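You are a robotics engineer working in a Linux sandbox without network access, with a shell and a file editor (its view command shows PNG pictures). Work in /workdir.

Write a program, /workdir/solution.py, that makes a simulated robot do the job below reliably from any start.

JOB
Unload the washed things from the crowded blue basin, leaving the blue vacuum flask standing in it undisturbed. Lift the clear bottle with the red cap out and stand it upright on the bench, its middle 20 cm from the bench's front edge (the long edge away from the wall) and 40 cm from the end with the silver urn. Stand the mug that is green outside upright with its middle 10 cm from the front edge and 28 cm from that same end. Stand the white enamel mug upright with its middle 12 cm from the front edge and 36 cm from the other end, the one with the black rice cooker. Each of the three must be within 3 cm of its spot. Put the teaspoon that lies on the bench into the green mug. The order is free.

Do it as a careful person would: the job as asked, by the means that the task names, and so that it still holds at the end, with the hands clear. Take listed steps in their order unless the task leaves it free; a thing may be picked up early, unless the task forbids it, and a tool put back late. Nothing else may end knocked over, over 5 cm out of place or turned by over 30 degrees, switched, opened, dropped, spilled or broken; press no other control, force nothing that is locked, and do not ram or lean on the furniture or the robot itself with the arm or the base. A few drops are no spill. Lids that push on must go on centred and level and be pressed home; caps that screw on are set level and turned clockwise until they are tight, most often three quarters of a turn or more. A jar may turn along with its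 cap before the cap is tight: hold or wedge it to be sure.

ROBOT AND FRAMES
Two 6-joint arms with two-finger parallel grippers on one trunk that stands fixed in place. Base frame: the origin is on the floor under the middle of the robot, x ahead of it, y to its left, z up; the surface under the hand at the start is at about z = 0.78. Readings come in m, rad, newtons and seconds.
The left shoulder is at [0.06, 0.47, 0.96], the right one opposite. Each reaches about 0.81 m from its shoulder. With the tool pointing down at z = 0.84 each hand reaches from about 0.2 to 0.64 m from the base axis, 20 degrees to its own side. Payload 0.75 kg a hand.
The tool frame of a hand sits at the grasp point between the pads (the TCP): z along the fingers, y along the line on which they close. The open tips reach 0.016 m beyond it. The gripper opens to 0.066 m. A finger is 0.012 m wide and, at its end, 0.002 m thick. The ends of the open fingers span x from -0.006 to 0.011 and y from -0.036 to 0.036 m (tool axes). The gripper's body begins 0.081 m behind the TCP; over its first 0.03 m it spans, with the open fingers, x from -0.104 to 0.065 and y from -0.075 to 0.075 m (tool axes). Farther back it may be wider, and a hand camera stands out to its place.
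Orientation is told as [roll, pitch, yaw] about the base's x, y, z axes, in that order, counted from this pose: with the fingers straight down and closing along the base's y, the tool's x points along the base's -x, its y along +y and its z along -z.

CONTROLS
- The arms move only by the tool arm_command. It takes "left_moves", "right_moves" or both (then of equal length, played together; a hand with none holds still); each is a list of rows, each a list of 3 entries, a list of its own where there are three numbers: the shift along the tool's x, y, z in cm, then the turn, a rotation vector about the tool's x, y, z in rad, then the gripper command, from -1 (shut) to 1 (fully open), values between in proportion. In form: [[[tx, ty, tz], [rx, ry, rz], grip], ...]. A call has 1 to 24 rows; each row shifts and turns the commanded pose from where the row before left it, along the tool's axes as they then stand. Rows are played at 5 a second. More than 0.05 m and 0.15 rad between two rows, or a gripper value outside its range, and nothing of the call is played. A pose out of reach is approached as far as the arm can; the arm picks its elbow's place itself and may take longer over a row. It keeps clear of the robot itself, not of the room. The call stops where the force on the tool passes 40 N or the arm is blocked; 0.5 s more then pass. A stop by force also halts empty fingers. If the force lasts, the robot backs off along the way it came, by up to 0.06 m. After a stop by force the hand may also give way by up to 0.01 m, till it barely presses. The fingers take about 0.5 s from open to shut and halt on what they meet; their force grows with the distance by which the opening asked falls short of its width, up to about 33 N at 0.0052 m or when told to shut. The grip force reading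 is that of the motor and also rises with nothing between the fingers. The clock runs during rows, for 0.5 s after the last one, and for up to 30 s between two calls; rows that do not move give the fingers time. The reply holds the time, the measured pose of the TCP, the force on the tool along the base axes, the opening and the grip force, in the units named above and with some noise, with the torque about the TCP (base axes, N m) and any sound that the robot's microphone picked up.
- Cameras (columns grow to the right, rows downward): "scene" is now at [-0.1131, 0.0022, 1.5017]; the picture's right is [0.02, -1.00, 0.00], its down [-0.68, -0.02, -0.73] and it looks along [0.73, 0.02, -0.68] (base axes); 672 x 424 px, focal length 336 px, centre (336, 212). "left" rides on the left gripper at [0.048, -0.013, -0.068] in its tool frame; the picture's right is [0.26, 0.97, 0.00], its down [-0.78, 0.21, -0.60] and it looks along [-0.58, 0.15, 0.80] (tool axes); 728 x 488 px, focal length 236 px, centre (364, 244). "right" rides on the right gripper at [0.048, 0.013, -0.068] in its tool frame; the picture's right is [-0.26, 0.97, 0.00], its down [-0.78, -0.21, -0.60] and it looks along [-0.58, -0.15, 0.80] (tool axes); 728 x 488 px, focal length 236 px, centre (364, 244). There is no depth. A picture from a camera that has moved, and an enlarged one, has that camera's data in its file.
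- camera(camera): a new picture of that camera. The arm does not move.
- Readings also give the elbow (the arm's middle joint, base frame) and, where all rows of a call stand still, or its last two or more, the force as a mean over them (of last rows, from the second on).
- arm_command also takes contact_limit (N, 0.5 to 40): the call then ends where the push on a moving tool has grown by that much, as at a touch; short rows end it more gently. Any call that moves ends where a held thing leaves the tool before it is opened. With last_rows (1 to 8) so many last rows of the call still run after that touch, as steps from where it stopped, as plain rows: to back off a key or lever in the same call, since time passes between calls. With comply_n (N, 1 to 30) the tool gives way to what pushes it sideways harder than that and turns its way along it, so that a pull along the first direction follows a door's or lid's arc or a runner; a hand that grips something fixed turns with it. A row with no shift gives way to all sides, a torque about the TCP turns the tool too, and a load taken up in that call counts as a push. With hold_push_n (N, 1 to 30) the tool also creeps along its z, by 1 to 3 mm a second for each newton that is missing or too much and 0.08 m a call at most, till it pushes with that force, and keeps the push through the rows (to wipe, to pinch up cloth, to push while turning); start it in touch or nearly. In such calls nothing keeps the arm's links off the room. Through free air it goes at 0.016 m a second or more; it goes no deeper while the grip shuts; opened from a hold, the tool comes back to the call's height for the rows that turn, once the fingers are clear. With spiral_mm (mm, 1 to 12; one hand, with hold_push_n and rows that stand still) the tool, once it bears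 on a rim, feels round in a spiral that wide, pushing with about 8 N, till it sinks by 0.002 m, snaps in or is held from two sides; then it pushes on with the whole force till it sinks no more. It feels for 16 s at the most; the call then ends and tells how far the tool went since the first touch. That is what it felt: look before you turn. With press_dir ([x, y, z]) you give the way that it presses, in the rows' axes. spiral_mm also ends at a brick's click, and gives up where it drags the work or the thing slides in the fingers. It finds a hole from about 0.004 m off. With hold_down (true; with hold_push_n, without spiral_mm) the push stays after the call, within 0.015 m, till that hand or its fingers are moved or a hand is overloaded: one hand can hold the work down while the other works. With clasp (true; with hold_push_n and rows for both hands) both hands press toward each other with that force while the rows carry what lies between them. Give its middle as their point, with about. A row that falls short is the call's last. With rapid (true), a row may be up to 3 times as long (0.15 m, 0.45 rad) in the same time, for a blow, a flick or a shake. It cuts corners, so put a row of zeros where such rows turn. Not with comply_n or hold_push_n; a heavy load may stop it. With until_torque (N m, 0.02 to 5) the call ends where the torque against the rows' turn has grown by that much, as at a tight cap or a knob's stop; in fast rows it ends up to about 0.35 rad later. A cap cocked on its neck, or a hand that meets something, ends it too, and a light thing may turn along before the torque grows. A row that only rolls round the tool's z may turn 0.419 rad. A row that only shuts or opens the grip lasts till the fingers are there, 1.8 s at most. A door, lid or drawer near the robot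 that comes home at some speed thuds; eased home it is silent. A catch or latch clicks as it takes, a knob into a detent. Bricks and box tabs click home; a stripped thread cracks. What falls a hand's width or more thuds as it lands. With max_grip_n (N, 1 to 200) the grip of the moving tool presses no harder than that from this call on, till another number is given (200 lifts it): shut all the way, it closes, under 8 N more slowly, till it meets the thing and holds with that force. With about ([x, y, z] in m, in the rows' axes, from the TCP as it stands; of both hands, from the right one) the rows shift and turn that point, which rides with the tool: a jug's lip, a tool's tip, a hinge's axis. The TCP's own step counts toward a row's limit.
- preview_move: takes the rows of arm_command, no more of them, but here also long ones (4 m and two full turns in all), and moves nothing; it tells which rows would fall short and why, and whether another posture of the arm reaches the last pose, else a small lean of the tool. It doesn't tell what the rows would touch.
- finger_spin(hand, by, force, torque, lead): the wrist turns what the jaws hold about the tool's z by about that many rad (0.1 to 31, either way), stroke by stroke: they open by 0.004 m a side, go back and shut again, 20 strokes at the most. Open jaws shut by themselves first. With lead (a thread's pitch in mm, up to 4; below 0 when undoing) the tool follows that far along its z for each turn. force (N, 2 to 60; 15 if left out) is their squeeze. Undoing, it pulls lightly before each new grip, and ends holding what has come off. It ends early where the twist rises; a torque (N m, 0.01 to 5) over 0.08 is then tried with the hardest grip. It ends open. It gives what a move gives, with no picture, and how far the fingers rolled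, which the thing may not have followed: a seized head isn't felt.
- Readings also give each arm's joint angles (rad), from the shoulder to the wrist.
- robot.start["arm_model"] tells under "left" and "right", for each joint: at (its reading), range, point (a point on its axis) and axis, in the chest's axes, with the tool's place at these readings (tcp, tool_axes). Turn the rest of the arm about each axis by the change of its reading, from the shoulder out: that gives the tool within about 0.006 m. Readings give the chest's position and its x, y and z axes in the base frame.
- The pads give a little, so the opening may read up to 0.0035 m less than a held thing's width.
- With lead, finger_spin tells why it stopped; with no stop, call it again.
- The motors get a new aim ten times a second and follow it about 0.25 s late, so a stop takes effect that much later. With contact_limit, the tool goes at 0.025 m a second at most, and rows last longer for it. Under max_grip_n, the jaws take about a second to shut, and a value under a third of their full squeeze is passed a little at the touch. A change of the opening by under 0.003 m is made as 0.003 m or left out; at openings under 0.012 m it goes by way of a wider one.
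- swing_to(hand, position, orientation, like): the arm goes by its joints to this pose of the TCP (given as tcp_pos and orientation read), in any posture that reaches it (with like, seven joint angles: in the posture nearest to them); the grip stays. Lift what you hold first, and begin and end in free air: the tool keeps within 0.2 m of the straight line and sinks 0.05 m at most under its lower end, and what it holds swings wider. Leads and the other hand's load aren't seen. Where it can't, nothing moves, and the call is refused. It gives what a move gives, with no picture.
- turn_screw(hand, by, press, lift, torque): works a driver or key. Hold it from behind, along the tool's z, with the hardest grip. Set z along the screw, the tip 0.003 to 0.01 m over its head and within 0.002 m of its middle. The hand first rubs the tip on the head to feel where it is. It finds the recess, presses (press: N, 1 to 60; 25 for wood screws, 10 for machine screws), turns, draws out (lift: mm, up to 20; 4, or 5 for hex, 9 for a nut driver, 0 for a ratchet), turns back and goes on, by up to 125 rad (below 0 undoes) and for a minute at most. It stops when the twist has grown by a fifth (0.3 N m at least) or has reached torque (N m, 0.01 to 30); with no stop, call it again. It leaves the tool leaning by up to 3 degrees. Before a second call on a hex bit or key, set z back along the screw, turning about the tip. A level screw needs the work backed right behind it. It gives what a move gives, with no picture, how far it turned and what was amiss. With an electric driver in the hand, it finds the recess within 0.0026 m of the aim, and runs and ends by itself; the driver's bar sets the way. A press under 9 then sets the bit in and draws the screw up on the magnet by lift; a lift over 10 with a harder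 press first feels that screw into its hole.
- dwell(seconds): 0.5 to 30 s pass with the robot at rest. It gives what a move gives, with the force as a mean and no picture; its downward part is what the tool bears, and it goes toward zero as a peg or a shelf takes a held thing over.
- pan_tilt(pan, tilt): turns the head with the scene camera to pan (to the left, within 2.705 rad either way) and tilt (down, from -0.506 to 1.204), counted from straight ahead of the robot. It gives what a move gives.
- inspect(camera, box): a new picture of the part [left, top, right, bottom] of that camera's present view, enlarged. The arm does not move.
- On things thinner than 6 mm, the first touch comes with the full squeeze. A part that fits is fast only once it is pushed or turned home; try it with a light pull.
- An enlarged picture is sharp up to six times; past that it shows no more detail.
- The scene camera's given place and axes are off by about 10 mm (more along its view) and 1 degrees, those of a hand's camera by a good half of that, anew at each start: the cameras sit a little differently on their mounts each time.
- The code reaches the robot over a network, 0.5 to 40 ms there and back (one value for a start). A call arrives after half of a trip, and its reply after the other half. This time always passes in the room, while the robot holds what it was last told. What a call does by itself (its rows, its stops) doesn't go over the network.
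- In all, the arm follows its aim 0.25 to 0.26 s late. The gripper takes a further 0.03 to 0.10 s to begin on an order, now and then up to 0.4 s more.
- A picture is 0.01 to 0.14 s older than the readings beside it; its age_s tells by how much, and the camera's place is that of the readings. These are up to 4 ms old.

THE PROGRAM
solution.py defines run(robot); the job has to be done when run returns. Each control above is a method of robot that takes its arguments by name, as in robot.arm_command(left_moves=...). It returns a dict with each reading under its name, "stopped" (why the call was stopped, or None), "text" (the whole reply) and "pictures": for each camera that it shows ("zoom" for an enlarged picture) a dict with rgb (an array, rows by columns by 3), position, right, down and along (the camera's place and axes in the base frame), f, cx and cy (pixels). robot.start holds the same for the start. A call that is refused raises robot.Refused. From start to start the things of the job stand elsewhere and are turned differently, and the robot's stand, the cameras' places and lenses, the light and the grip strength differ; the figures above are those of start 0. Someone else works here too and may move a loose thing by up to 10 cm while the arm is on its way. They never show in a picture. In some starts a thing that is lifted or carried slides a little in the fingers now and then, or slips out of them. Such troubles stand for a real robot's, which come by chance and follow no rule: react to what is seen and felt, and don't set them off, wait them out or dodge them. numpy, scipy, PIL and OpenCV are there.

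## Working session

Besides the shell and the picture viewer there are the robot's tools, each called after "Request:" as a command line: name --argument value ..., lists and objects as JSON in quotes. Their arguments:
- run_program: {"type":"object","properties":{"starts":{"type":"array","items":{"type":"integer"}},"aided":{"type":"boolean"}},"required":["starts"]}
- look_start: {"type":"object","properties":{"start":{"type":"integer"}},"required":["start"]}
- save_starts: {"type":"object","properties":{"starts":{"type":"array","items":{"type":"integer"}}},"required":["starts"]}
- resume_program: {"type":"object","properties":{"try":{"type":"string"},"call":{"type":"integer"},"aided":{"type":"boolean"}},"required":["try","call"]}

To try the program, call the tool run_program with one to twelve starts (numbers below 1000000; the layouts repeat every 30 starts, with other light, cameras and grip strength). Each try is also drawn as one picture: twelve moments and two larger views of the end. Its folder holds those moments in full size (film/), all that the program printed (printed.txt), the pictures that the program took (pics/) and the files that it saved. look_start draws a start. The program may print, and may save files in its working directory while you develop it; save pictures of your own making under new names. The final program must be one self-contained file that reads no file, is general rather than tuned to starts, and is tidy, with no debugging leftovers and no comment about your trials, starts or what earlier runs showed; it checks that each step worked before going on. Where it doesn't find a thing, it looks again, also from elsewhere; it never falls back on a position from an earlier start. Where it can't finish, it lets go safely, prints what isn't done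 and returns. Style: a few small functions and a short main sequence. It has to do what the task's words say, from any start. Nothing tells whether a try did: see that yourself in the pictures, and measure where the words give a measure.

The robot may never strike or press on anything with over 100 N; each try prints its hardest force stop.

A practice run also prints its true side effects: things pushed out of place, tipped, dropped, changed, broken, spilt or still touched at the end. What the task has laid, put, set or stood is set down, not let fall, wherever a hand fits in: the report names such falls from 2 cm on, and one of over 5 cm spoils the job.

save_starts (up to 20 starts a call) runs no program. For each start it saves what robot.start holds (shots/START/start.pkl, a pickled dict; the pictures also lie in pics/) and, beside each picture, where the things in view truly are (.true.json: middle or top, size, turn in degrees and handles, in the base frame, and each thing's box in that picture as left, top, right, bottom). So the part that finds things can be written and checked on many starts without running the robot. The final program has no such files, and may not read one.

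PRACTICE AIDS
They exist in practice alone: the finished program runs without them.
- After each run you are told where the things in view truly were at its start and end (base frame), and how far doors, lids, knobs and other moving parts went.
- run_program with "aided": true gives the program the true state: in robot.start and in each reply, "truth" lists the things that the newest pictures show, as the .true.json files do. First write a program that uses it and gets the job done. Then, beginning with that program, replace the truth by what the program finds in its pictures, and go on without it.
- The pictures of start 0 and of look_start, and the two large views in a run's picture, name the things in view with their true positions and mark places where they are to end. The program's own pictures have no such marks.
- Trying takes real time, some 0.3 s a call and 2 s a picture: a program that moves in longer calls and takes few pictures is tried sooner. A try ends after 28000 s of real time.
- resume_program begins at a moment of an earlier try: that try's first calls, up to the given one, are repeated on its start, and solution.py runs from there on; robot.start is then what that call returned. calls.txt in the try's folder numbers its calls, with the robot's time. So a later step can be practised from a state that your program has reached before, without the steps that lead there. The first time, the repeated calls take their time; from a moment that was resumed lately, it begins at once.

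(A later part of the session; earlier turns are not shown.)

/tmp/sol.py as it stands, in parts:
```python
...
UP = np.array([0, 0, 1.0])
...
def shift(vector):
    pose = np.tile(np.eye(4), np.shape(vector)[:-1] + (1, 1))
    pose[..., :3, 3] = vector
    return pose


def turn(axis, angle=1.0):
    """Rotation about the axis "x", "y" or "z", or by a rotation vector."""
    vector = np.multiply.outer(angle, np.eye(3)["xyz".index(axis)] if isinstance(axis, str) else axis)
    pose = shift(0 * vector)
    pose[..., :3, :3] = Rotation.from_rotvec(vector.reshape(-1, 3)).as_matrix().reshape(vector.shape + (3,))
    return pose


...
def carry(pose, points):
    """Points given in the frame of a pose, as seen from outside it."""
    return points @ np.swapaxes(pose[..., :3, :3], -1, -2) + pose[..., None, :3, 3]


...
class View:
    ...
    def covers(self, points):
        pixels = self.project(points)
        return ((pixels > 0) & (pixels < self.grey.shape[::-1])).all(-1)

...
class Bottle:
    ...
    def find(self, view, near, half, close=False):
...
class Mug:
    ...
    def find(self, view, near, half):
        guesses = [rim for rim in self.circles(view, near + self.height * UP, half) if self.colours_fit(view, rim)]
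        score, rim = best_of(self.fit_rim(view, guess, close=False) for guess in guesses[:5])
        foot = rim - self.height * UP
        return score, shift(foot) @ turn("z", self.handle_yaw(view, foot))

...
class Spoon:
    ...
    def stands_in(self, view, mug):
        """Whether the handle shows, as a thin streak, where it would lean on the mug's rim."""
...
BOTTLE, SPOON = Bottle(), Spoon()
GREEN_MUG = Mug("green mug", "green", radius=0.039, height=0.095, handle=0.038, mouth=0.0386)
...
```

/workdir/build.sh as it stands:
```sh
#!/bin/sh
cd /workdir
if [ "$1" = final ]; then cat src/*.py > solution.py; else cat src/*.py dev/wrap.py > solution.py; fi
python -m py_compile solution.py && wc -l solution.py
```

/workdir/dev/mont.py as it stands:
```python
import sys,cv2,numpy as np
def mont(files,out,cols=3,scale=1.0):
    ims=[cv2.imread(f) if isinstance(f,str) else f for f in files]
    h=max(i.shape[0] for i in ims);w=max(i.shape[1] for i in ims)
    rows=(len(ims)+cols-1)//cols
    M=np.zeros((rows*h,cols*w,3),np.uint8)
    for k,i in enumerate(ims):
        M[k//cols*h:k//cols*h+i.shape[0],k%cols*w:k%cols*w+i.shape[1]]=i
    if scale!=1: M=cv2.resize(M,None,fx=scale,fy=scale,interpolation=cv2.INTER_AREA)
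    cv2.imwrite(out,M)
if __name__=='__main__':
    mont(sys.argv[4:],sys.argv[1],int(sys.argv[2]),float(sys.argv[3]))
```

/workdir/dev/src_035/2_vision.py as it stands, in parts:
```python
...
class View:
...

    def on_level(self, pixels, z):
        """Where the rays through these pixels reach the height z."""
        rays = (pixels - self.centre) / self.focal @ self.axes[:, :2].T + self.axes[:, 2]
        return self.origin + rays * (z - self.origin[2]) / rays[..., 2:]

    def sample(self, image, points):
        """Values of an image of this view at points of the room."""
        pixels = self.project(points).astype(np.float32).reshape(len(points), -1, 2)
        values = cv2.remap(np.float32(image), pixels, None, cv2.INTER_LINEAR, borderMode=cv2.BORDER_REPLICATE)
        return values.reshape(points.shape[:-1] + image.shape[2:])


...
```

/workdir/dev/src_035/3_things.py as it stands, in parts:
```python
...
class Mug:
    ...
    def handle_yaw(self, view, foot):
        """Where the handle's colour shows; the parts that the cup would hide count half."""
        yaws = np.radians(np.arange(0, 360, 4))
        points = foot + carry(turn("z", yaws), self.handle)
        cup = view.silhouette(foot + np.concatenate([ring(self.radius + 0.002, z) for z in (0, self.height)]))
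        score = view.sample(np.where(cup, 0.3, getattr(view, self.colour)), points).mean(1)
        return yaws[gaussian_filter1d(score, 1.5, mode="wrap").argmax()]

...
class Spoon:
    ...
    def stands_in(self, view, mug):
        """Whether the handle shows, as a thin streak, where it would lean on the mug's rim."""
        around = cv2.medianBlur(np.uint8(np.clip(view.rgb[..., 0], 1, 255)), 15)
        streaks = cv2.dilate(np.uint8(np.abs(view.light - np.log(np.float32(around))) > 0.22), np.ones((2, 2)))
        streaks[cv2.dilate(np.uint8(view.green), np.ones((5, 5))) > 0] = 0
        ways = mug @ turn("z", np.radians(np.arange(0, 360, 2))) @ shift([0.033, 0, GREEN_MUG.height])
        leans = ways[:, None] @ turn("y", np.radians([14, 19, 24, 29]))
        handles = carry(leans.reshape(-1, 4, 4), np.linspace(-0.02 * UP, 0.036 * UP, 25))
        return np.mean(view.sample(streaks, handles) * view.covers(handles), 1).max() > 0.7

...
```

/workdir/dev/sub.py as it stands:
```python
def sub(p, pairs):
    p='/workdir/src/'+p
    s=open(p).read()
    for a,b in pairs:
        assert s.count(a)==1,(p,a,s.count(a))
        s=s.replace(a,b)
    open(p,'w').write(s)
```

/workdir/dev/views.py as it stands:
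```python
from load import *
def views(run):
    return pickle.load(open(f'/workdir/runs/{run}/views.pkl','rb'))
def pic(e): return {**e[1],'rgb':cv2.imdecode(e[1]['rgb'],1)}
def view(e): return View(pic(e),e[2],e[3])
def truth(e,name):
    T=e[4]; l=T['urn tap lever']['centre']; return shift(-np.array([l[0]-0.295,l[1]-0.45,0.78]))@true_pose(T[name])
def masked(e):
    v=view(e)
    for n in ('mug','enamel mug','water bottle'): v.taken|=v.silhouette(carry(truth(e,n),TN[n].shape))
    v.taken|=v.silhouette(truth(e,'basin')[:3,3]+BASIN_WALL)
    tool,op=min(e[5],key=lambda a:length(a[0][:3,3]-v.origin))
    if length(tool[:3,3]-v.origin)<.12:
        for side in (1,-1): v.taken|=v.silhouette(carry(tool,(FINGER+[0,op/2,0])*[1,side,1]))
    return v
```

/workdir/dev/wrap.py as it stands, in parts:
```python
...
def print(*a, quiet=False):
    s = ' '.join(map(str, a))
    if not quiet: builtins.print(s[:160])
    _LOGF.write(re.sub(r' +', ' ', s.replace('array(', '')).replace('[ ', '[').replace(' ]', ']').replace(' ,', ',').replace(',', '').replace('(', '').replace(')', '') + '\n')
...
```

```bash
cd /workdir && sed -n 620,900p solution.py
```

```text
    def go(self, goal, pace=0.015, within=0.003):
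        """Go straight to a tool pose and correct for what the soft joints fall short, unless it lands on something."""
        if strain(self.joints(goal)) > 0.15:
            raise Trouble(f"the {self.hand} arm can't reach that far")
        for _ in range(3):
            step = steps(self.tool(), goal)
            if length(step[:3]) < within and length(step[3:]) < 0.04:
                break
            self.follow(stepped(self.tool(), np.linspace(0, step, 30)), pace)
            if step[2] < 0 and self.read("wrist_force")[2] > 15:
                break

    def touch_down(self, travel, stride=0.002):
        """Sink in small steps till the tool stays behind and is pushed back."""
        lags, pushes = [], []
        for _ in range(round(travel / stride)):
            self.play([shift(-stride * UP) @ self.command])
            lags.append((self.reading() - self.command)[2, 3])
            pushes.append(self.read("wrist_force")[2])
            held_up = (lags[-1] - min(lags[-5:])) / 0.004 + (pushes[-1] - min(pushes[-5:])) / 15 > 1
            if pushes[-1] > (4 if held_up else 20):
                return
        raise Trouble(f"the {self.hand} hand feels nothing under it")

    def grip(self, opening):
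        if opening != self.opening:
            self.opening = opening
            self.play(3 * [self.command])

    def holds(self, thing):
        """A very thin thing leaves no opening to be read, but the fingers press harder than when they are empty."""
        width = self.read("opening") + 0.001 * (self.read("finger_force") > self.empty_force + 2)
        return thing.held_width[0] < width < thing.held_width[1]

    def check_hold(self, thing):
        if not self.holds(thing):
            raise Trouble(f"the {self.hand} hand does not hold the {thing.name}")

    def look(self):
        picture = self.robot.camera(camera=self.hand)["pictures"][self.hand]
        view = View(picture, self.beige, self.tool() @ self.mount @ inv(self.reading()))
        for side in (1, -1):
            view.taken |= view.silhouette(carry(self.tool(), (FINGER + [0, self.opening / 2, 0]) * [1, side, 1]))
        return view

    def calibrate_hand(self):
        """Feel the empty grip; find the camera's colour cast and true place while the fingers show against the wall."""
        self.grip(0)
        self.empty_force = self.read("finger_force")
        self.grip(WIDE_OPEN)
        picture = self.robot.camera(camera=self.hand)["pictures"][self.hand]
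        self.beige = beige_of(picture)
        self.mount = shift(fit_fingertips(View(picture, self.beige), self.reading()))

    def rest(self):
        side = SIDE[self.hand]
        return inv(self.bench) @ shift([0.41, 0.45 * side, 1.27]) @ pointing(-0.26 * side, 1.31)


# ---------------------------------------------------------------- planning

# Upright cylinders (x, y, radius, top) to keep out of: the urn, its tap, the cooker, the bowl before it.
FITTINGS = [(0.451, 0.45, 0.15, 0.44), (0.30, 0.45, 0.03, 0.21), (0.423, -0.45, 0.16, 0.26), (0.13, -0.5, 0.105, 0.09)]

Move = namedtuple("Move", "cost arm thing before after place drop", defaults=[None] * 6)
NO_MOVE, NO_LOAD = Move(np.inf), np.zeros((0, 3))


class Room:
    """What the hands must keep clear of."""

    def __init__(self, basin, flask, things):
        self.basin = basin
        self.shapes = [carry(basin, BASIN_WALL)] + [carry(pose, thing.shape) for thing, pose in things.items()]
        behind = [(*point[:2], 0.07, 0.22) for point in carry(basin, grid((0.265,), (0.13, 0.04), (0,)))]
        standing = [(*(pose @ [x, 0, 0, 1])[:2], radius, pose[2, 3] + top)
                    for thing, pose in things.items() for x, radius, top in thing.columns]
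        self.columns = np.float32(FITTINGS + behind + standing + [(*flask[:2], 0.04, 0.27)])

    def masked(self, view):
        for shape in self.shapes:
            view.taken |= view.silhouette(shape)
        return view

    def gaps(self, points, floor):
        """Distance of each point from whatever is nearest; floor is the lowest it may go."""
        x, y, z = np.ascontiguousarray(np.moveaxis(points, -1, 0), np.float32)
        u, v = np.float32(np.moveaxis(np.abs((points - self.basin[:3, 3]) @ self.basin[:3, :2]) - BASIN_CORE, -1, 0))
        out, level = outside(u, v), np.clip(z, 0, BASIN_HEIGHT - 0.005)
        wall = outside(np.abs(out - 0.046 - level / 6) - 0.002, z - level)
        lip = outside(np.abs(out - 0.079) - 0.009, np.abs(z - BASIN_HEIGHT + 0.005) - 0.005)
        deck, shelf = outside(x + 0.04, z - 0.055), BENCH_LENGTH / 2 + 0.05 - y
        columns = [outside(np.sqrt((x - cx) ** 2 + (y - cy) ** 2) - radius, z - top)
                   for cx, cy, radius, top in self.columns]
        return np.min([z - floor, wall, lip, deck, shelf] + columns, 0)

    def place_costs(self, thing, places):
        """Cost of how close a thing comes to others at each of these places and on its way down there."""
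        points = np.concatenate([thing.shape + z * UP for z in (0, 0.05, 0.1, 0.14)])
        return tightness(self.gaps(carry(places, points), -1).min(-1))

    def arm_gaps(self, arm, joints, opening, load=NO_LOAD):
        """Clearance of points all over the forearm, the hand and its load."""
        forearm, tool = arm.links(joints)
        fingers, hand = arm.outline(opening)
        return np.concatenate([self.gaps(carry(tool, np.concatenate([fingers, load])), -0.025),
                               self.gaps(carry(tool, hand), -0.005),
                               self.gaps(carry(forearm, np.linspace(0.1 * UP, FOREARM * UP, 8)), 0) - 0.03], -1)

    def reach_costs(self, arm, tools, thing):
        """Cost of going through each row of tool poses to take or leave a thing; infinite where the arm can't."""
        joints = arm.joints(tools)
        able = (strain(joints).max(1) == 0) & (np.ptp(joints, axis=1).max(1) < 1.2)
        gaps = np.zeros(len(tools))
        gaps[able] = self.arm_gaps(arm, joints[able], thing.opening).min((1, 2))
        return tightness(gaps) + 0.5 * arm.burden(joints[:, -1], thing.mass)


def tightness(gap):
    return np.where(gap > 0.003, 0.06 * np.exp(-gap / 0.012) + 0.5 * np.exp(-gap / 0.003), np.inf)


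def outside(a, b):
    """Distance from the corner where both a and b are below zero."""
    return np.sqrt(np.maximum(a, 0) ** 2 + np.maximum(b, 0) ** 2) + np.minimum(np.maximum(a, b), 0)


def strain(joints):
    return np.abs(joints - np.clip(joints, *JOINT_RANGE)).sum(-1)


def backed(tool, up, back):
    return shift(up * UP) @ tool @ shift(-back * UP)


def stops(thing, tool):
    """The tool's poses on the way to a grip, with the grip as the last."""
    return np.stack([backed(tool, *standoff) for standoff in thing.standoffs] + [tool], -3)


def pick_costs(arm, room, thing, grips, pose):
    return room.reach_costs(arm, stops(thing, pose @ grips.before), thing) + grips.cost


def best_move(arms, room, thing, grips, pose, places, costs, drop):
    """The arm, grip and place that leave most room; the thing comes straight down there by drop."""
    best = NO_MOVE
    for arm in arms:
        picks = pick_costs(arm, room, thing, grips, pose)
        for k in np.argsort(picks)[:400]:
            if picks[k] + costs.min() + 0.003 >= best.cost:
                break
            tools = places @ grips.after[k]
            puts = room.reach_costs(arm, np.hstack([stops(thing, tools), backed(tools[:, None], drop, 0)]), thing)
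            travel = length(arm.joints(tools) - arm.joints(pose @ grips.before[k]))
            totals = picks[k] + puts + costs + 0.0012 * travel ** 2
            if totals.min() < best.cost:
                best = Move(totals.min(), arm, thing, grips.before[k], grips.after[k], places[totals.argmin()], drop)
    return best


def way_costs(arm, room, joints, opening, load, mass):
    """Cost of each row of postures: for its length, for what it passes closely and for what strains the arm."""
    gaps = room.arm_gaps(arm, joints, opening, load)
    crowding = 6 * np.exp(-gaps / 0.009).sum(-1) + 2000 * np.exp(-gaps.min(-1) / 0.003)
    strides = length(np.gradient(joints, axis=1) * [2, 2, 1.5, 0.7, 0.7, 0.5])
    effort = 3 * strides ** 2 + 300 * strain(joints) + 30 * arm.burden(joints, mass)
    return ((1 + crowding) * (strides + 0.02) + effort).sum(1)


def cheapest_way(arm, ends, raised, level, costs):
    """Postures between two tool poses, found by jiggling via points of the joints or, to stay level, the tool."""
    start = ends[0]
    if level:
        ends, raised = steps(start, ends), steps(start, raised)
    else:
        ends, raised = arm.joints(ends), np.clip(arm.joints(raised), *JOINT_RANGE)
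    spread = np.array([0.08, 0.08, 0.08, 0, 0, 0.24] if level else [0.2, 0.2, 0.3, 0.3, 0.3, 0.3])

    def way(vias, count):
        weights = BSpline(np.clip(np.arange(-2, 8) / 5, 0, 1), np.eye(7), 2)(np.linspace(0, 1, count))
        states = weights[:, 1:6] @ vias + weights[:, ::6] @ ends
        return arm.joints(stepped(start, states)) if level else states

    vias = np.array([(ends[0] + raised[0]) / 2, *np.linspace(*raised, 3), (ends[1] + raised[1]) / 2])
    random = np.random.default_rng(0)
    for scale in np.geomspace(1.2, 0.08, 70):
        bumps = np.exp(-((np.arange(5) - random.uniform(-0.5, 4.5, (20, 1))) / random.uniform(0.5, 2, (20, 1))) ** 2)
        trials = vias + scale * spread * random.normal(size=(20, 1, 6)) * random.random((20, 1, 1)) * bumps[..., None]
        trials[0] = vias
        vias = trials[costs(way(trials, 50)).argmin()]
    return way(vias, 200)


def route(arm, room, goal, opening, load=NO_LOAD, mass=0.0):
    """Tool poses along a clear way to a goal. A load stays level if it can."""
    ends = np.array([arm.tool(), goal])
    lowest = carry(ends, np.vstack([PADS, load]))[..., 2].min(1)
    raised = shift(np.outer(np.maximum(BASIN_HEIGHT + 0.05 - lowest, 0), UP)) @ ends
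    upright = len(load) > 0 and ends[0, 2, :3] @ goal[2, :3] > 0.95 and np.ptp(arm.joints(ends), axis=0).max() < 2.5
    for level in (True, False) if upright else (False,):
        joints = cheapest_way(arm, ends, raised, level, lambda ways: way_costs(arm, room, ways, opening, load, mass))
        gaps, strains = room.arm_gaps(arm, joints, opening, load).min(1), strain(joints)
        if gaps.min() >= min(0.004, gaps[0] - 0.002, gaps[-1] - 0.002) and strains.max() < strains[0] + 0.08:
            return arm.links(joints)[1]
    raise Trouble(f"there is no clear way for the {arm.hand} arm")


def drawn_in(arm, room, opening, load, mass):
    """Where to take a load first, just off its floor, so that it is near enough to the shoulder to be lifted."""
    shifts = patch(0.008 * UP, 0.06, 0.01).reshape(-1, 3)
    joints = arm.joints(shift(np.linspace(shifts / 3, shifts, 3, axis=1)) @ arm.tool())
    costs = tightness(room.arm_gaps(arm, joints, opening, load).min((1, 2))) + 2 * arm.burden(joints[:, -1], mass)
    return shift(shifts[np.argmin(np.minimum(costs, 1) + 0.1 * length(shifts))]) @ arm.tool()


def travel(arm, room, goal):
    """Take the empty hand to a pose; where the arm is stopped, it sets out once more."""
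    with suppress(Trouble):
        return arm.follow(route(arm, room, goal, arm.opening))
    arm.follow(route(arm, room, goal, arm.opening), pace=0.015)


def postures_round(arm, room, point, tilts, rolls, offsets, gap):
    """Joint angles in free air for a tool that is aimed at a point from all round, then shifted along its own axes."""
    yaw, tilt, roll = np.radians(grid(range(0, 360, 30), tilts, rolls)).T
    joints = arm.joints(shift(point) @ pointing(yaw, tilt, 0, roll)[:, None] @ shift(offsets)).reshape(-1, 6)
    free = (strain(joints) == 0) & (room.arm_gaps(arm, joints, WIDE_OPEN).min(1) > gap)
    if not free.any():
        raise Trouble(f"the {arm.hand} hand has no place to look from")
    return joints[free]


def overhead(arm, middle):
    """A tool pose high up that shows the bench round a point."""
    x, y, _ = middle - arm.shoulder()[:3, 3]
    return shift(middle) @ pointing(np.arctan2(y, x), np.hypot(x, y) - 0.25) @ shift([0.07, 0, -0.34])


def lookouts(arm, room, middle, half, count=4):
    """Tool poses for looking into the nooks round a point; each shows the most of what the ones before did not."""
    offsets = grid((0, 0.05, 0.1), (0,), (-0.18, -0.28))
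    tools = arm.links(postures_round(arm, room, middle, (15, 30, 45), (0, 180), offsets, 0.03))[1]
    points = patch(middle, half, 0.025).reshape(-1, 3)
    x, y, z = np.moveaxis(carry(inv(tools), points) - HAND_CAMERA, -1, 0)
    clear = room.gaps(np.linspace(points, carry(tools, HAND_CAMERA[None]), 25), -1).min(0) > 0.006
    worth = (clear & (np.abs(x / z + 0.15) < 0.3) & (np.abs(y) < z)) / z / (room.gaps(points, -1).clip(0) + 0.02)
    for _ in range(count):
        best = worth.sum(1).argmax()
        yield tools[best]
        worth[:, worth[best] > 0] /= 5


def viewpoints(arm, room, point, count):
    """Tool poses that show a point, in postures as unlike as can be."""
    offsets = grid((0,), (-0.1, 0.1), (-0.14,))
    postures = postures_round(arm, room, point, (15, 50, 85), range(-150, 151, 60), offsets, 0.06)
    chosen = [postures[0]]
    while len(chosen) < count:
        chosen.append(postures[length(postures[:, None] - chosen).min(1).argmax()])
    return arm.links(np.array(sorted(chosen, key=lambda joints: joints[5])))[1]


def sight_cap(arm, room, bottle):
    """Look at the bottle's cap from all round; gives the joints, and the camera's places and rays in the tool frame."""
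    cap, sights = BOTTLE.cap.mean(0), []
    for tool in viewpoints(arm, room, bottle + cap, 10):
        travel(arm, room, tool)
        view = arm.look()
        score, seen = BOTTLE.find(view, bottle, 0.07, close=True)
        if score > BOTTLE.least_find:
            eye, spot = carry(inv(arm.tool()), np.array([view.origin, seen[:3, 3] + cap]))
            sights.append(np.concatenate([arm.joints(arm.tool()), eye, unit(spot - eye)]))
    if len(sights) < 5:
        raise Trouble(f"the {arm.hand} hand does not see the bottle's cap")
    return np.split(np.array(sights), [6, 9], axis=1)


def fit_arms(arms, sights, bottle):
    """Correct the bench's place and each arm's joints and camera, so that all sights meet at the cap."""
    usual = np.append([0.005, 0.012, 0.001], np.radians(2 * [1.2, 0.5, 0.5, 3, 2, 2, 0.4, 0.4, 0.4]))
```

```bash
cd /workdir && sed -n 900,1229p solution.py
```

```text
    usual = np.append([0.005, 0.012, 0.001], np.radians(2 * [1.2, 0.5, 0.5, 3, 2, 2, 0.4, 0.4, 0.4]))

    def misses(arm, errors, cap, joints, eyes, rays):
        tools = arm.links(joints + errors[:6])[1] @ turn(errors[6:])
        return np.cross(rays, carry(inv(tools), cap)[:, 0] - eyes).ravel() / 0.001

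    def misfit(p):
        cap = bottle + BOTTLE.cap.mean(0, keepdims=True) + p[:3]
        each = zip(arms, np.split(p[3:], 2), sights)
        return np.concatenate([p / usual] + [misses(arm, errors, cap, *sight) for arm, errors, sight in each])

    fit = least_squares(misfit, 0 * usual, loss="soft_l1", x_scale=usual)
    if np.abs(fit.fun).mean() > 1.5:
        raise Trouble("the hands' views of the cap disagree")
    for arm, errors in zip(arms, np.split(fit.x[3:], 2)):
        arm.offsets, arm.mount, arm.bench = errors[:6], turn(errors[6:]) @ arm.mount, arm.bench @ shift(fit.x[:3])


# ---------------------------------------------------------------- the job

SPOTS = {BOTTLE: np.array([0.20, BENCH_LENGTH / 2 - 0.40, 0]),
         GREEN_MUG: np.array([0.10, BENCH_LENGTH / 2 - 0.28, 0]),
         ENAMEL_MUG: np.array([0.12, 0.36 - BENCH_LENGTH / 2, 0])}
ORDER = BOTTLE, GREEN_MUG, ENAMEL_MUG, SPOON
NEIGHBOURS = BOTTLE, GREEN_MUG  # their spots are where the spoon may lie
NEAR_ENOUGH = 0.021  # the 3 cm that are allowed, less what the camera may be off by
AWKWARD = 0.045  # a move that costs more is worth a stopover
SPOON_STOPS = SPOTS[GREEN_MUG] + [(-0.015, -0.14, 0), (-0.015, 0.16, 0)]
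BASIN_STOPS = np.array([(-0.03, 0.06, BASIN_FLOOR), (-0.055, 0.08, BASIN_FLOOR)])
AREAS = (np.array([0.17, 0.36, 0]), 0.25), (np.array([0.18, 0, 0]), 0.19), (np.array([0.17, -0.3, 0]), 0.19)
GAZES = dict(pan=-0.05, tilt=0.85), dict(pan=0.02, tilt=0.8), dict(pan=-0.1, tilt=0.9)
YAWS = turn("z", np.radians(np.arange(0, 360, 15)))
ONTO_BENCH, INTO_MUG = 0.04, 0.12  # how far a thing comes straight down at its place


class Job:
    """What is known of the scene, and the steps that act on it."""

    def __init__(self, robot):
        self.robot, self.arms = robot, [Arm(robot, hand) for hand in SIDE]
        self.things, self.last_seen, self.failures = {}, {}, Counter()
        self.grips = {thing: thing.grips() for thing in ORDER}
        self.spoon_put_in = self.spoon_in_mug = False
        self.gazes = cycle(GAZES)

    def prepare(self):
        """Raise the hands out of the view, calibrate the cameras, find the bench and what is on it."""
        for arm in self.arms:
            arm.anchor()
            start, rest = arm.joints(np.array([arm.tool(), arm.rest()]))
            way = make_interp_spline([0, 0.2, 1], [start, start - [0, 0.25, 0, 0, 0, 0], rest], k=1)
            arm.follow(arm.links(way(np.linspace(0, 1, 100)))[1])
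            arm.calibrate_hand()
        self.robot.pan_tilt(**next(self.gazes))
        picture = self.robot.camera(camera="scene")["pictures"]["scene"]
        bench, frame = fit_bench(self.robot, picture)
        self.scene = View(picture, beige_of(picture), frame)
        for arm in self.arms:
            arm.bench = bench
        self.survey()

    def calibrate(self):
        """Tie the arms' readings to the scene camera by the bottle, which all the cameras see."""
        bottle, sights = self.pose(BOTTLE)[:3, 3], []
        for arm in self.arms:
            try:
                sights.append(sight_cap(arm, self.room(), bottle))
            finally:
                self.survey()
            if length(self.pose(BOTTLE)[:3, 3] - bottle) > 0.002:
                raise Trouble("the bottle has moved")
        fit_arms(self.arms, sights, bottle)

    def zoom(self, middle, half):
        return enlarged(self.robot, self.scene, middle + np.concatenate([ring(half + 0.03, 0), ring(half * 0.6, 0.26)]))

    def park(self):
        for arm in self.arms:
            if length(steps(arm.tool(), arm.rest())[:3]) > 0.06:
                travel(arm, self.room(), arm.rest())

    def survey(self):
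        """Take the hands out of the view and find everything anew."""
        self.park()
        views = [self.zoom(*area) for area in AREAS]
        self.basin = find_basin(views[1])
        self.flask = find_flask(views[1], self.basin)
        self.things, self.spoon_in_mug = {}, False
        for thing in ORDER:
            self.spot(thing, views, AREAS)
        self.search()
        self.park()

    def search(self):
        """Look for what is missing with the hand cameras: from above each area, then all round where it last was."""
        for middle, half in AREAS:
            arm = self.arms[int(middle[1] < 0)]
            self.look_from(arm, overhead(arm, middle), (middle, half))
        for middle in [self.last_seen[thing] for thing in self.missing() if thing in self.last_seen]:
            arm = self.arms[int(middle[1] < 0)]
            for tool in lookouts(arm, self.room(), middle, 0.13):
                self.look_from(arm, tool, (middle, 0.13))

    def look_from(self, arm, tool, area):
        if self.missing():
            travel(arm, self.room(), tool)
            view = arm.look()
            for thing in self.missing():
                self.spot(thing, [view], [area])

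    def missing(self):
        return [thing for thing in self.left_to_do() if thing not in self.things]

    def spot(self, thing, views, areas):
        """Note where the best of these views shows a thing."""
        if thing is SPOON and self.spoon_put_in and GREEN_MUG in self.things:
            self.spoon_in_mug = SPOON.stands_in(views[0], self.things[GREEN_MUG])
        if self.done(thing):
            return
        room, best = self.room(), thing.least_find
        for view, area in zip(views, areas):
            score, pose = thing.find(room.masked(view), *area)
            if outside(*np.abs(inv(self.basin) @ pose)[:2, 3] - BASIN_CORE) < 0.046:
                sight = view.origin - pose[:3, 3] - thing.height * UP
                pose = shift(sight * BASIN_FLOOR / sight[2]) @ pose
            if score > best and room.gaps(pose[:3, 3], -1) > -0.02:  # it can't be inside something else
                best, self.things[thing], self.last_seen[thing] = score, pose, pose[:3, 3] * [1, 1, 0]

    def pose(self, thing):
        if thing not in self.things:
            raise Trouble(f"the {thing.name} is not in sight")
        return self.things[thing]

    def room(self, without=None, things=None):
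        return Room(self.basin, self.flask, all_but(without, things or self.things))

    def done(self, thing):
        if thing is SPOON:
            return self.spoon_in_mug
        return thing in self.things and off_spot(thing, self.things[thing]) < NEAR_ENOUGH

    def plan(self, thing, pose, things):
        """The best move that brings a thing from pose to where it belongs, among these things."""
        room = self.room(thing, things)
        if thing is SPOON:
            leans = shift([0.004, 0, 0.013]) @ turn("y", np.radians([76, 86])) @ shift([-0.07, 0, -0.005])
            places, costs, drop = things[GREEN_MUG] @ (YAWS[:, None] @ leans).reshape(-1, 4, 4), np.zeros(1), INTO_MUG
        else:
            aside = np.concatenate([np.zeros((1, 3)), ring(0.007, 0, 8)])
            places = shift(SPOTS[thing] + aside)[:, None] @ YAWS @ shift(-thing.middles.mean(0))
            off = off_spot(thing, places)
            costs = 1.5 * (off - off.min()) + room.place_costs(thing, places)
            if thing is GREEN_MUG and SPOON in things:  # the handle had better point away from the spoon
                costs += 0.008 * (1 + YAWS[:, :3, 0] @ unit(things[SPOON][:3, 3] - SPOTS[thing]))
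            places, costs, drop = places[costs.argmin(0), range(len(YAWS))], costs.min(0), ONTO_BENCH
        return best_move(self.arms, room, thing, self.grips[thing], pose, places, costs, drop)

    def stopover(self, thing, things):
        """A move to a free place from which the thing can be taken on well, once the others stand as given."""
        room, pose = self.room(thing, things), self.things[thing]
        if thing is SPOON:
            spots = SPOON_STOPS
        else:
            spots = carry(self.basin, BASIN_STOPS * [1, np.sign(SPOTS[thing][1]), 1])
        places = (shift(spots)[:, None] @ YAWS[::3]).reshape(-1, 4, 4)
        costs = room.place_costs(thing, places) + [self.plan(thing, place, things).cost for place in places]
        return best_move(self.arms, self.room(thing), thing, self.grips[thing], pose, places, costs, ONTO_BENCH)

    def boxes_spoon_in(self, vessel):
        """Whether the spoon would be far easier to take with this vessel out of the way."""
        now, then = (min(pick_costs(arm, self.room(SPOON, things), SPOON, self.grips[SPOON], self.pose(SPOON)).min()
                         for arm in self.arms) for things in (self.things, all_but(vessel, self.things)))
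        return now > then + 1.5 * AWKWARD

    def room_for_spoon(self, thing):
        """A move that lays the spoon aside before the vessels box it in, or takes away one that does, if need be."""
        if thing is SPOON:
            for vessel in filter(self.boxes_spoon_in, NEIGHBOURS):
                return self.stopover(vessel, self.things)
        elif thing in NEIGHBOURS and SPOON in self.things and self.failures[SPOON] < 6:
            later = self.things | {vessel: shift(SPOTS[vessel]) @ turn("z", np.pi / 2)
                                   for vessel in NEIGHBOURS if not self.done(vessel)}
            direct = self.plan(SPOON, self.things[SPOON], later)
            if direct.cost > AWKWARD and (move := self.stopover(SPOON, later)).cost < direct.cost:
                return move
        return NO_MOVE

    def next_move(self, thing):
        """The next move toward bringing a thing to its place."""
        move = self.room_for_spoon(thing)
        if move is NO_MOVE:
            move = self.plan(thing, self.pose(thing), self.things)
            if move.cost > 2 * AWKWARD:
                move = min(move, self.stopover(thing, self.things), key=lambda each: each.cost)
        if move is NO_MOVE:
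            raise Trouble(f"no hand can take the {thing.name}")
        return move

    def approach(self, move):
        """Close in on the thing by stages, and at each one see where it is now; gives the tool's pose for the grip."""
        arm, thing, pose = move.arm, move.thing, self.things[move.thing]
        hover = stops(thing, pose @ move.before)[0]
        arm.grip(opening_for(move))
        travel(arm, self.room(), hover)
        for stage in range(len(thing.standoffs)):
            arm.go(stops(thing, pose @ move.before)[stage], within=0.006 if stage == 0 else 0.003)
            score, pose = thing.track(self.room(thing).masked(arm.look()), pose)
            moved = length((pose - self.things[thing])[:2, 3]) > 0.01 + 0.004 * self.failures[thing]
            if score < thing.least_track or moved:
                arm.go(hover, within=0.012)
                raise Trouble(f"the {arm.hand} hand does not see the {thing.name} where it was")
        return pose @ move.before

    def pick_up(self, move, grip):
        arm, thing = move.arm, move.thing
        if thing is SPOON:
            arm.go(backed(grip, 0.008, 0))
            arm.touch_down(0.022)
            arm.go(backed(arm.tool(), 0.001, 0), within=0.0007)
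        else:
            arm.go(grip)
        arm.grip(0)
        arm.check_hold(thing)
        if arm.burden(arm.joints(grip), thing.mass) > 0.008:
            arm.go(drawn_in(arm, self.room(thing), *cargo(move)), pace=0.008, within=0.012)
        arm.go(backed(arm.tool(), *thing.lift), within=0.01)
        if (arm.tool() - grip)[2, 3] < 0.01:
            raise Trouble(f"the {arm.hand} arm does not get the {thing.name} up")

    def put_down(self, move):
        arm, thing, put = move.arm, move.thing, move.place @ move.after
        above = backed(put, move.drop, 0)
        arm.follow(route(arm, self.room(thing), above, *cargo(move)), pace=0.025)
        arm.go(above, within=0.005)
        arm.check_hold(thing)
        if move.drop == INTO_MUG:
            self.check_mug_unmoved()
            arm.go(put)
            self.spoon_put_in = True
        else:
            arm.go(backed(put, 0.012, 0))
            arm.touch_down(0.045)
            if thing is SPOON:  # the fingertips have to be off the bench to open
                arm.go(backed(arm.tool(), 0.006, 0), within=0.002)
        self.things[thing] = move.place

    def check_mug_unmoved(self):
        """The hand hides much of the green mug, but no green may show beside where it stood."""
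        mug = self.things[GREEN_MUG]
        view = self.zoom(mug[:3, 3], 0.1)
        there = view.silhouette(carry(mug, GREEN_MUG.shape * [1.2, 1.2, 1]))
        if np.sum(view.green & ~there) > 0.05 * np.sum(there):
            raise Trouble("the green mug has moved")

    def carry_out(self, move):
        """Make a move. What can't be brought to its place is set back."""
        arm, thing = move.arm, move.thing
        back = move._replace(place=self.things[thing], drop=ONTO_BENCH)
        tries = 3 * [move] + 2 * [back] if attempt(self.pick_up, move, self.approach(move)) else []
        made = next((each for each in tries if arm.holds(thing) and attempt(self.put_down, each)), None)
        if made is None and arm.holds(thing):
            attempt(arm.touch_down, 0.3)
        attempt(arm.grip, opening_for(move))
        for stop in stops(thing, arm.tool())[1::-1]:
            arm.go(stop, within=0.012)
        if made is not move:
            raise Trouble(f"the {thing.name} did not get to its place")

    def left_to_do(self):
        return [thing for thing in ORDER if not self.done(thing)]

    def step(self):
        """Work on the first thing that is left; one that keeps failing lets the others go first."""
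        things = [thing for thing in self.left_to_do() if thing is not SPOON or self.done(GREEN_MUG)]
        move = NO_MOVE._replace(thing=min(things, key=lambda thing: self.failures[thing] // 3))
        try:
            move = self.next_move(move.thing)
            self.carry_out(move)
        except Trouble:
            self.note_failure(move)
            raise

    def note_failure(self, move):
        """With each failure, grips like the one that was tried get dearer."""
        self.failures[move.thing] += 1
        if move.arm:
            before, _, cost = self.grips[move.thing]
            unlike = length(steps(move.before, before) / np.repeat([0.02, 0.4], 3))
            cost += 0.004 * self.failures[move.thing] ** 2 * np.exp(-unlike ** 2)


def all_but(thing, things):
    return {other: pose for other, pose in things.items() if other is not thing}


def off_spot(thing, poses):
    return length(carry(poses, thing.middles) - SPOTS[thing]).max(-1)


def opening_for(move):
    """Fingers that lean far open less, or they would meet above a thing that lies low."""
    return min(move.thing.opening, move.thing.height / max(abs(move.before[2, 1]), 0.01))


def cargo(move):
    """The fingers' opening, the thing's shape in the tool frame and its mass, while it is carried."""
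    return move.thing.held_width[1], carry(inv(move.after), move.thing.shape), move.thing.mass


def attempt(action, *arguments, times=1):
    """Tells whether an action went through, at one of so many tries."""
    for _ in range(times):
        try:
            action(*arguments)
            return True
        except Trouble as trouble:
            print(trouble)
    return False


def run(robot):
    job = Job(robot)
    if attempt(job.prepare, times=len(GAZES)):
        attempt(job.calibrate, times=3)
        for _ in range(20):
            if job.left_to_do():
                attempt(job.step)
            if attempt(job.survey, times=2) and not job.left_to_do():
                return
    print("Not done:", ", ".join(thing.name for thing in job.left_to_do()))
```

```bash
cd /workdir && cat dev/t_h.py dev/mk_h.py dev/meas.py; ls /tmp/*.pkl; ls runs | tail -15
```

```text
from views import *
H=pickle.load(open('/tmp/h.pkl','rb')); NM={t.name:t for t in TN.values()}
def test(fs):
    R={}
    for s,i,name,e,foot,yaw,inb in H:
        v=view(e)
        for k,f in fs.items(): R.setdefault(k,{}).setdefault((name[:2],inb),[]).append((round((np.degrees(f(NM[name],v,foot))-yaw+180)%360-180),round(yaw),s,i))
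    for k,r in R.items():
        print(k)
        for kk,L in sorted(r.items()):
            E=np.abs([x[0] for x in L]); print('  ',*kk,len(L),'med',np.median(E),'>20:',(E>20).sum(),'>60:',(E>60).sum(),sorted([x for x in L if abs(x[0])>20],key=lambda x:-abs(x[0]))[:5])
if __name__=='__main__': test({'now':Mug.handle_yaw})
from views import *
D=pickle.load(open('/tmp/mugs.pkl','rb')); NM={t.name:(k,t) for k,t in TN.items()}; out=[]; seen=set()
for run,i,kind,name,near,half,e in D:
    k,t=NM[name]; T=truth(e,k)
    if kind!='find' or np.abs(T[:2,3]-near[:2]).max()>half: continue
    key=(run[9:],name,tuple(T[:2,3].round(2)),tuple(truth(e,'water bottle')[:2,3].round(1)) if T[2,3]>.002 else 0,e[1]['cx'],e[4].get('teaspoon',{}).get('tilt',0)>30 and t is GREEN_MUG)
    if key in seen: continue
    seen.add(key); v=view(e); s,P=t.find(v,near,half)
    if s>.42 and length((P-T)[:2,3])<.02: out.append((run[9:],i,name,e[:4],P[:3,3],yawd(T),T[2,3]>.002))
# unaided end views
ends={1000:(-55,-31),1001:(-72,12),1002:(-70,-1),1003:(-26,36),1004:(45,2),1005:(7,-14),1006:(-81,-53),1007:(-15,-82),1008:(-64,-15),1009:(72,-12),1010:(-9,-13),1011:(-70,33)}
def rd(f): return {**json.load(open(f[:-3]+'json')),'rgb':cv2.imread(f)[...,::-1].copy()}
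for s,yaws in ends.items():
    d=f'/workdir/runs/035_start{s}/pics/'; Z=sorted(glob.glob(d+'*zoom.png')); it=iter(Z); sc=rd(sorted(glob.glob(d+'*scene.png'))[1])
    class F:
        Refused=KeyError
        def inspect(s,**k): return {'pictures':{'zoom':rd(next(it))}}
    _,frame=fit_bench(F(),sc); b=beige_of(sc)
    jobs=[(GREEN_MUG,Z[-3],0,yaws[0],False),(ENAMEL_MUG,Z[-1],2,yaws[1],False)]+([(ENAMEL_MUG,d+'220_zoom.png',1,120,True)] if s==1003 else [])
    for t,f,a,y,inb in jobs:
        p=rd(f); sc_,P=t.find(View(p,b,frame),*AREAS[a]); out.append((str(s),f[-12:-9],t.name,(0,{**p,'rgb':cv2.imencode('.png',p['rgb'])[1]},b,frame),P[:3,3],y,inb))
pickle.dump(out,open('/tmp/h.pkl','wb')); print(len(out))
import sys,numpy as np
# start topx topy | bottle x y | green x y yaw | enamel x y yaw | spoon x y z
print('start  bottle  green(box/axis)  enamel(box/axis)  worst-to-marked  spoon-from-axis,z')
for l in sys.stdin:
    s,tx,ty,bx,by,gx,gy,ga,ex,ey,ea,sx,sy,sz=map(float,l.split()); o=np.array([tx-.31,ty]); u=lambda a:np.array([np.cos(np.radians(a)),np.sin(np.radians(a))])
    g,e=np.array([gx,gy]),np.array([ex,ey]); P=np.array([[bx,by],g,g-.019*u(ga),e,e-.016*u(ea)])-o-[[.2,.25],[.1,.37],[.1,.37],[.12,-.29],[.12,-.29]]
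    n=lambda v:np.linalg.norm(v,axis=-1)*1000
    print('%d  %2.0f  %2.0f/%2.0f  %2.0f/%2.0f   %2.0f   %2.0f %.3f'%(s,*n(P),n(P-[.005,0]).max(),n(g-.019*u(ga)-[sx,sy]),sz))
/tmp/bad.pkl
/tmp/h.pkl
/tmp/mugs.pkl
/tmp/scen.pkl
/tmp/scenes.pkl
/tmp/sp.pkl
033_start174
033_start176
034_start177
035_start1000
035_start1001
035_start1002
035_start1003
035_start1004
035_start1005
035_start1006
035_start1007
035_start1008
035_start1009
035_start1010
035_start1011
```

```bash
cd /workdir && cat dev/sub.py dev/views.py && cd dev && python t_h.py && python - <<'EOF'
from sub import sub
sub('2_vision.py',[('''    def on_level(self, pixels, z):''','''    def streaks(self):
        """Mask of the thin things that are lighter or darker than what is around them."""
        around = cv2.medianBlur(np.uint8(np.clip(self.rgb[..., 0], 1, 255)), 15)
        return cv2.dilate(np.uint8(np.abs(self.light - np.log(np.float32(around))) > 0.22), np.ones((2, 2)))

    def on_level(self, pixels, z):''')])
sub('3_things.py',[('''        """Where the handle's colour shows; the parts that the cup would hide count half."""''','''        """Where the handle shows, by its colour or as a streak; the parts that the cup would hide count less."""'''),
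('''        score = view.sample(np.where(cup, 0.3, getattr(view, self.colour)), points).mean(1)
        return yaws[gaussian_filter1d(score, 1.5, mode="wrap").argmax()]''','''        signs = np.where(cup, 0.3, np.maximum(getattr(view, self.colour), 0.6 * view.streaks()))
        return yaws[gaussian_filter1d(view.sample(signs, points).mean(1), 1.5, mode="wrap").argmax()]'''),
('''        around = cv2.medianBlur(np.uint8(np.clip(view.rgb[..., 0], 1, 255)), 15)
        streaks = cv2.dilate(np.uint8(np.abs(view.light - np.log(np.float32(around))) > 0.22), np.ones((2, 2)))
        streaks[cv2.dilate(np.uint8(view.green), np.ones((5, 5))) > 0] = 0
''','''        streaks = view.streaks() > cv2.dilate(np.uint8(view.green), np.ones((5, 5)))
''')])
EOF
cd .. && diff -r src dev/src_035; head -12 dev/views.py
```

```text
def sub(p, pairs):
    p='/workdir/src/'+p
    s=open(p).read()
    for a,b in pairs:
        assert s.count(a)==1,(p,a,s.count(a))
        s=s.replace(a,b)
    open(p,'w').write(s)
from load import *
def views(run):
    return pickle.load(open(f'/workdir/runs/{run}/views.pkl','rb'))
def pic(e): return {**e[1],'rgb':cv2.imdecode(e[1]['rgb'],1)}
def view(e): return View(pic(e),e[2],e[3])
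def truth(e,name):
    T=e[4]; l=T['urn tap lever']['centre']; return shift(-np.array([l[0]-0.295,l[1]-0.45,0.78]))@true_pose(T[name])
def masked(e):
    v=view(e)
    for n in ('mug','enamel mug','water bottle'): v.taken|=v.silhouette(carry(truth(e,n),TN[n].shape))
    v.taken|=v.silhouette(truth(e,'basin')[:3,3]+BASIN_WALL)
    tool,op=min(e[5],key=lambda a:length(a[0][:3,3]-v.origin))
    if length(tool[:3,3]-v.origin)<.12:
        for side in (1,-1): v.taken|=v.silhouette(carry(tool,(FINGER+[0,op/2,0])*[1,side,1]))
    return v
now
   en False 67 med 6.0 >20: 4 >60: 2 [(-158, 138, '170', 65), (104, 36, '1003', '286'), (-36, -12, '147', 60), (-28, -12, '1009', '259')]
   en True 121 med 2.0 >20: 1 >60: 1 [(88, 120, '1003', '220')]
   gr False 119 med 2.0 >20: 0 >60: 0 []
   gr True 107 med 2.0 >20: 0 >60: 0 []
diff -r src/2_vision.py dev/src_035/2_vision.py
38,42d37
<     def streaks(self):
<         """Mask of the thin things that are lighter or darker than what is around them."""
<         around = cv2.medianBlur(np.uint8(np.clip(self.rgb[..., 0], 1, 255)), 15)
<         return cv2.dilate(np.uint8(np.abs(self.light - np.log(np.float32(around))) > 0.22), np.ones((2, 2)))
< 
diff -r src/3_things.py dev/src_035/3_things.py
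118c118
<         """Where the handle shows, by its colour or as a streak; the parts that the cup would hide count less."""
---
>         """Where the handle's colour shows; the parts that the cup would hide count half."""
122,123c122,123
<         signs = np.where(cup, 0.3, np.maximum(getattr(view, self.colour), 0.6 * view.streaks()))
<         return yaws[gaussian_filter1d(view.sample(signs, points).mean(1), 1.5, mode="wrap").argmax()]
---
>         score = view.sample(np.where(cup, 0.3, getattr(view, self.colour)), points).mean(1)
>         return yaws[gaussian_filter1d(score, 1.5, mode="wrap").argmax()]
159c159,161
<         streaks = view.streaks() > cv2.dilate(np.uint8(view.green), np.ones((5, 5)))
---
>         around = cv2.medianBlur(np.uint8(np.clip(view.rgb[..., 0], 1, 255)), 15)
>         streaks = cv2.dilate(np.uint8(np.abs(view.light - np.log(np.float32(around))) > 0.22), np.ones((2, 2)))
>         streaks[cv2.dilate(np.uint8(view.green), np.ones((5, 5))) > 0] = 0
from load import *
def views(run):
    return pickle.load(open(f'/workdir/runs/{run}/views.pkl','rb'))
def pic(e): return {**e[1],'rgb':cv2.imdecode(e[1]['rgb'],1)}
def view(e): return View(pic(e),e[2],e[3])
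def truth(e,name):
    T=e[4]; l=T['urn tap lever']['centre']; return shift(-np.array([l[0]-0.295,l[1]-0.45,0.78]))@true_pose(T[name])
def masked(e):
    v=view(e)
    for n in ('mug','enamel mug','water bottle'): v.taken|=v.silhouette(carry(truth(e,n),TN[n].shape))
    v.taken|=v.silhouette(truth(e,'basin')[:3,3]+BASIN_WALL)
    tool,op=min(e[5],key=lambda a:length(a[0][:3,3]-v.origin))
```

```bash
cd /workdir && ./build.sh final && cd dev && cat load.py && python t_h.py; cat t_in.py
```

```text
1232 solution.py
import glob,pickle,time,json,sys
_src=''.join(open(f).read() for f in sorted(glob.glob('/workdir/src/*.py')))
open('/tmp/sol.py','w').write(_src)
exec(compile(_src,'/tmp/sol.py','exec'))
from mont import mont
np.set_printoptions(precision=3,suppress=True,linewidth=200,legacy='1.25')
TN={'water bottle':BOTTLE,'mug':GREEN_MUG,'enamel mug':ENAMEL_MUG,'teaspoon':SPOON}
def true_pose(t):
    c=np.array(t['centre']); a=np.radians(t['yaw']); c[2]=t['foot_top_z'][0]
    if 'mug' in t['name']: c=c-np.array([np.cos(a),np.sin(a),0])*(t['size'][0]-t['size'][1])/2
    return shift(c)@turn('z',a)
def yawd(T): return np.degrees(np.arctan2(T[1,0],T[0,0]))
def diff(A,B): return ((A-B)[:3,3]*1000).round(1), round((yawd(A)-yawd(B)+180)%360-180)
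def tool_of(r,h):
    T=shift(r[h+'_tcp_pos']); T[:3,:3]=Rotation.from_euler('xyz',r[h+'_orientation']).as_matrix()@np.diag([-1.,1,-1]); return T
now
   en False 67 med 3.0 >20: 4 >60: 1 [(170, 138, '170', 65), (-44, -8, '87', 62), (-40, -12, '147', 60), (-32, -12, '1009', '259')]
   en True 121 med 2.0 >20: 1 >60: 1 [(88, 120, '1003', '220')]
   gr False 119 med 2.0 >20: 0 >60: 0 []
   gr True 107 med 2.0 >20: 0 >60: 0 []
from views import *
for run in sys.argv[1:]:
    run=run.rstrip('/').split('/')[-1]; out=[]; seen=set()
    for i,e in enumerate(views(run)):
        T=e[4]
        if e[1]['f']<500 or 'mug' not in T or 'teaspoon' not in T: continue
        g=truth(e,'mug'); key=(tuple(T['mug']['centre']),tuple(T['teaspoon']['centre']))
        if g[1,3]<.25 or key in seen or T['teaspoon']['foot_top_z'][0]>.8: continue
        v=view(e); sc,P=GREEN_MUG.find(v,g[:3,3],.05)
        if sc<.5: continue
        seen.add(key); out.append(('IN' if T['teaspoon']['tilt']>50 else '')+'%.2f'%SPOON.stands_in(v,P))
    print(run,*out)
```

```bash
cd /workdir/dev && python t_in.py ../runs/033_start* 2>&1 | tail -13; cp -r ../src src_036
```

```text
033_start151 0.00 IN0.00
033_start154 0.00 IN0.00
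033_start156 0.00 IN1.00
033_start159 0.00 IN1.00
033_start161 0.00 IN0.00
033_start164 0.00 IN0.00
033_start166 0.00 IN1.00
033_start167 0.00 IN1.00
033_start169 0.00 IN0.00
033_start170 0.00 IN1.00
033_start174 0.00 IN0.00
033_start176 0.00 IN1.00
```

Request:
run_program --starts '[1012]'

```text
start 1012: the program ran to its end; ended at 527 s after 248 calls; force stops 0; side effects: none; picture: runs/036_start1012/film.png
truly, at the start (base frame, m): water bottle middle [0.415, 0.11, 0.889], turned 180.0 degrees; tea bench top [0.585, 0.0, 0.78], turned -90.0 degrees; mug middle [0.515, 0.082, 0.831], turned -90.0 degrees; enamel mug middle [0.42, -0.03, 0.824], turned 90.0 degrees; teaspoon middle [0.36, 0.265, 0.787], turned 180.0 degrees; vacuum flask middle [0.525, -0.05, 0.91], turned 180.0 degrees; flask cup middle [0.525, -0.05, 1.016], turned 180.0 degrees; basin middle [0.47, 0.025, 0.855], turned -90.0 degrees; urn tap lever middle [0.57, 0.45, 0.953], turned to 0.0 degrees (shut 0.0, open 60.0); urn lid middle [0.726, 0.45, 1.187], turned -90.0 degrees
truly, at the end (base frame, m): water bottle middle [0.473, 0.247, 0.885], turned 179.0 degrees; tea bench top [0.585, 0.0, 0.78], turned -90.0 degrees; mug middle [0.378, 0.362, 0.827], turned -69.0 degrees; enamel mug middle [0.396, -0.278, 0.82], turned 74.0 degrees; teaspoon middle [0.382, 0.4, 0.852], turned -121.0 degrees; vacuum flask middle [0.525, -0.05, 0.91], turned 180.0 degrees; urn lid middle [0.726, 0.45, 1.187], turned -90.0 degrees; urn tap lever middle [0.57, 0.45, 0.953], turned to 0.0 degrees (shut 0.0, open 60.0); rice cooker lid middle [0.698, -0.45, 0.995], turned -90.0 degrees
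truly, parts that move: urn tap lever turns from 0 (shut) to 60 (open) degrees: 0 at the start, 0 to 0 on the way, 0 at the end; urn heat dial turns from 180 (shut) to 0 (open) degrees: 180 at the start, 180 to 180 on the way, 180 at the end; rice cooker heat dial turns from 210 (shut) to 0 (open) degrees: 210 at the start, 210 to 210 on the way, 210 at the end
```

```bash
cd /workdir/dev && cat > t_in2.py <<'EOF'
from views import *
def old(view, mug):
    around = cv2.medianBlur(np.uint8(np.clip(view.rgb[..., 0], 1, 255)), 15)
    streaks = cv2.dilate(np.uint8(np.abs(view.light - np.log(np.float32(around))) > 0.22), np.ones((2, 2)))
    streaks[cv2.dilate(np.uint8(view.green), np.ones((5, 5))) > 0] = 0
    ways = mug @ turn("z", np.radians(np.arange(0, 360, 2))) @ shift([0.033, 0, GREEN_MUG.height])
    leans = ways[:, None] @ turn("y", np.radians([14, 19, 24, 29]))
    handles = carry(leans.reshape(-1, 4, 4), np.linspace(-0.02 * UP, 0.036 * UP, 25))
    return np.mean(view.sample(streaks, handles) * view.covers(handles), 1).max()
for run in sys.argv[1:]:
    run=run.rstrip('/').split('/')[-1]; out=[]; V=views(run)
    for i,e in enumerate(V):
        T=e[4]
        if e[1]['f']<500 or 'mug' not in T or 'teaspoon' not in T or T['teaspoon']['tilt']<50: continue
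        g=truth(e,'mug'); v=view(e); sc,P=GREEN_MUG.find(v,g[:3,3],.05)
        if sc<.5: continue
        out.append('%d/%d sc%.2f old%.2f new%d z%.2f'%(i,len(V),sc,old(v,P),SPOON.stands_in(v,P),T['teaspoon']['foot_top_z'][0]))
    print(run,*out,sep=' | ')
EOF
python t_in2.py ../runs/033_start* 2>&1 | tail -13
```

```text
033_start151 | 63/68 sc0.99 old0.36 new0 z0.91 | 64/68 sc0.97 old0.66 new0 z0.78 | 65/68 sc0.53 old0.61 new0 z0.78
033_start154 | 68/73 sc0.97 old0.47 new0 z0.91 | 69/73 sc0.97 old0.68 new0 z0.78
033_start156 | 73/77 sc0.93 old0.55 new0 z0.91 | 74/77 sc0.94 old0.89 new1 z0.78 | 75/77 sc0.60 old0.80 new1 z0.78
033_start159 | 73/77 sc0.76 old0.55 new0 z0.92 | 74/77 sc0.94 old1.00 new1 z0.78 | 75/77 sc0.60 old0.25 new0 z0.78
033_start161 | 78/83 sc1.00 old0.59 new0 z0.91 | 79/83 sc0.96 old0.69 new0 z0.78 | 80/83 sc0.64 old0.74 new1 z0.78
033_start164 | 63/68 sc0.97 old0.39 new0 z0.91 | 64/68 sc0.90 old0.57 new0 z0.78 | 65/68 sc0.57 old0.61 new0 z0.78
033_start166 | 69/72 sc0.92 old1.00 new1 z0.78 | 70/72 sc0.61 old0.79 new1 z0.78
033_start167 | 63/67 sc0.94 old0.39 new0 z0.91 | 64/67 sc0.92 old0.99 new1 z0.78 | 65/67 sc0.58 old0.59 new0 z0.78
033_start169 | 63/68 sc0.97 old0.51 new0 z0.90 | 64/68 sc0.96 old0.46 new0 z0.78
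033_start170 | 69/72 sc0.90 old1.00 new1 z0.78 | 70/72 sc0.64 old0.77 new1 z0.78
033_start174 | 73/78 sc1.00 old0.51 new0 z0.91 | 74/78 sc0.92 old0.51 new0 z0.78 | 75/78 sc0.61 old0.50 new0 z0.78
033_start176 | 73/77 sc0.51 old0.39 new0 z0.91 | 74/77 sc0.90 old0.98 new1 z0.78 | 75/77 sc0.61 old0.92 new1 z0.78
```

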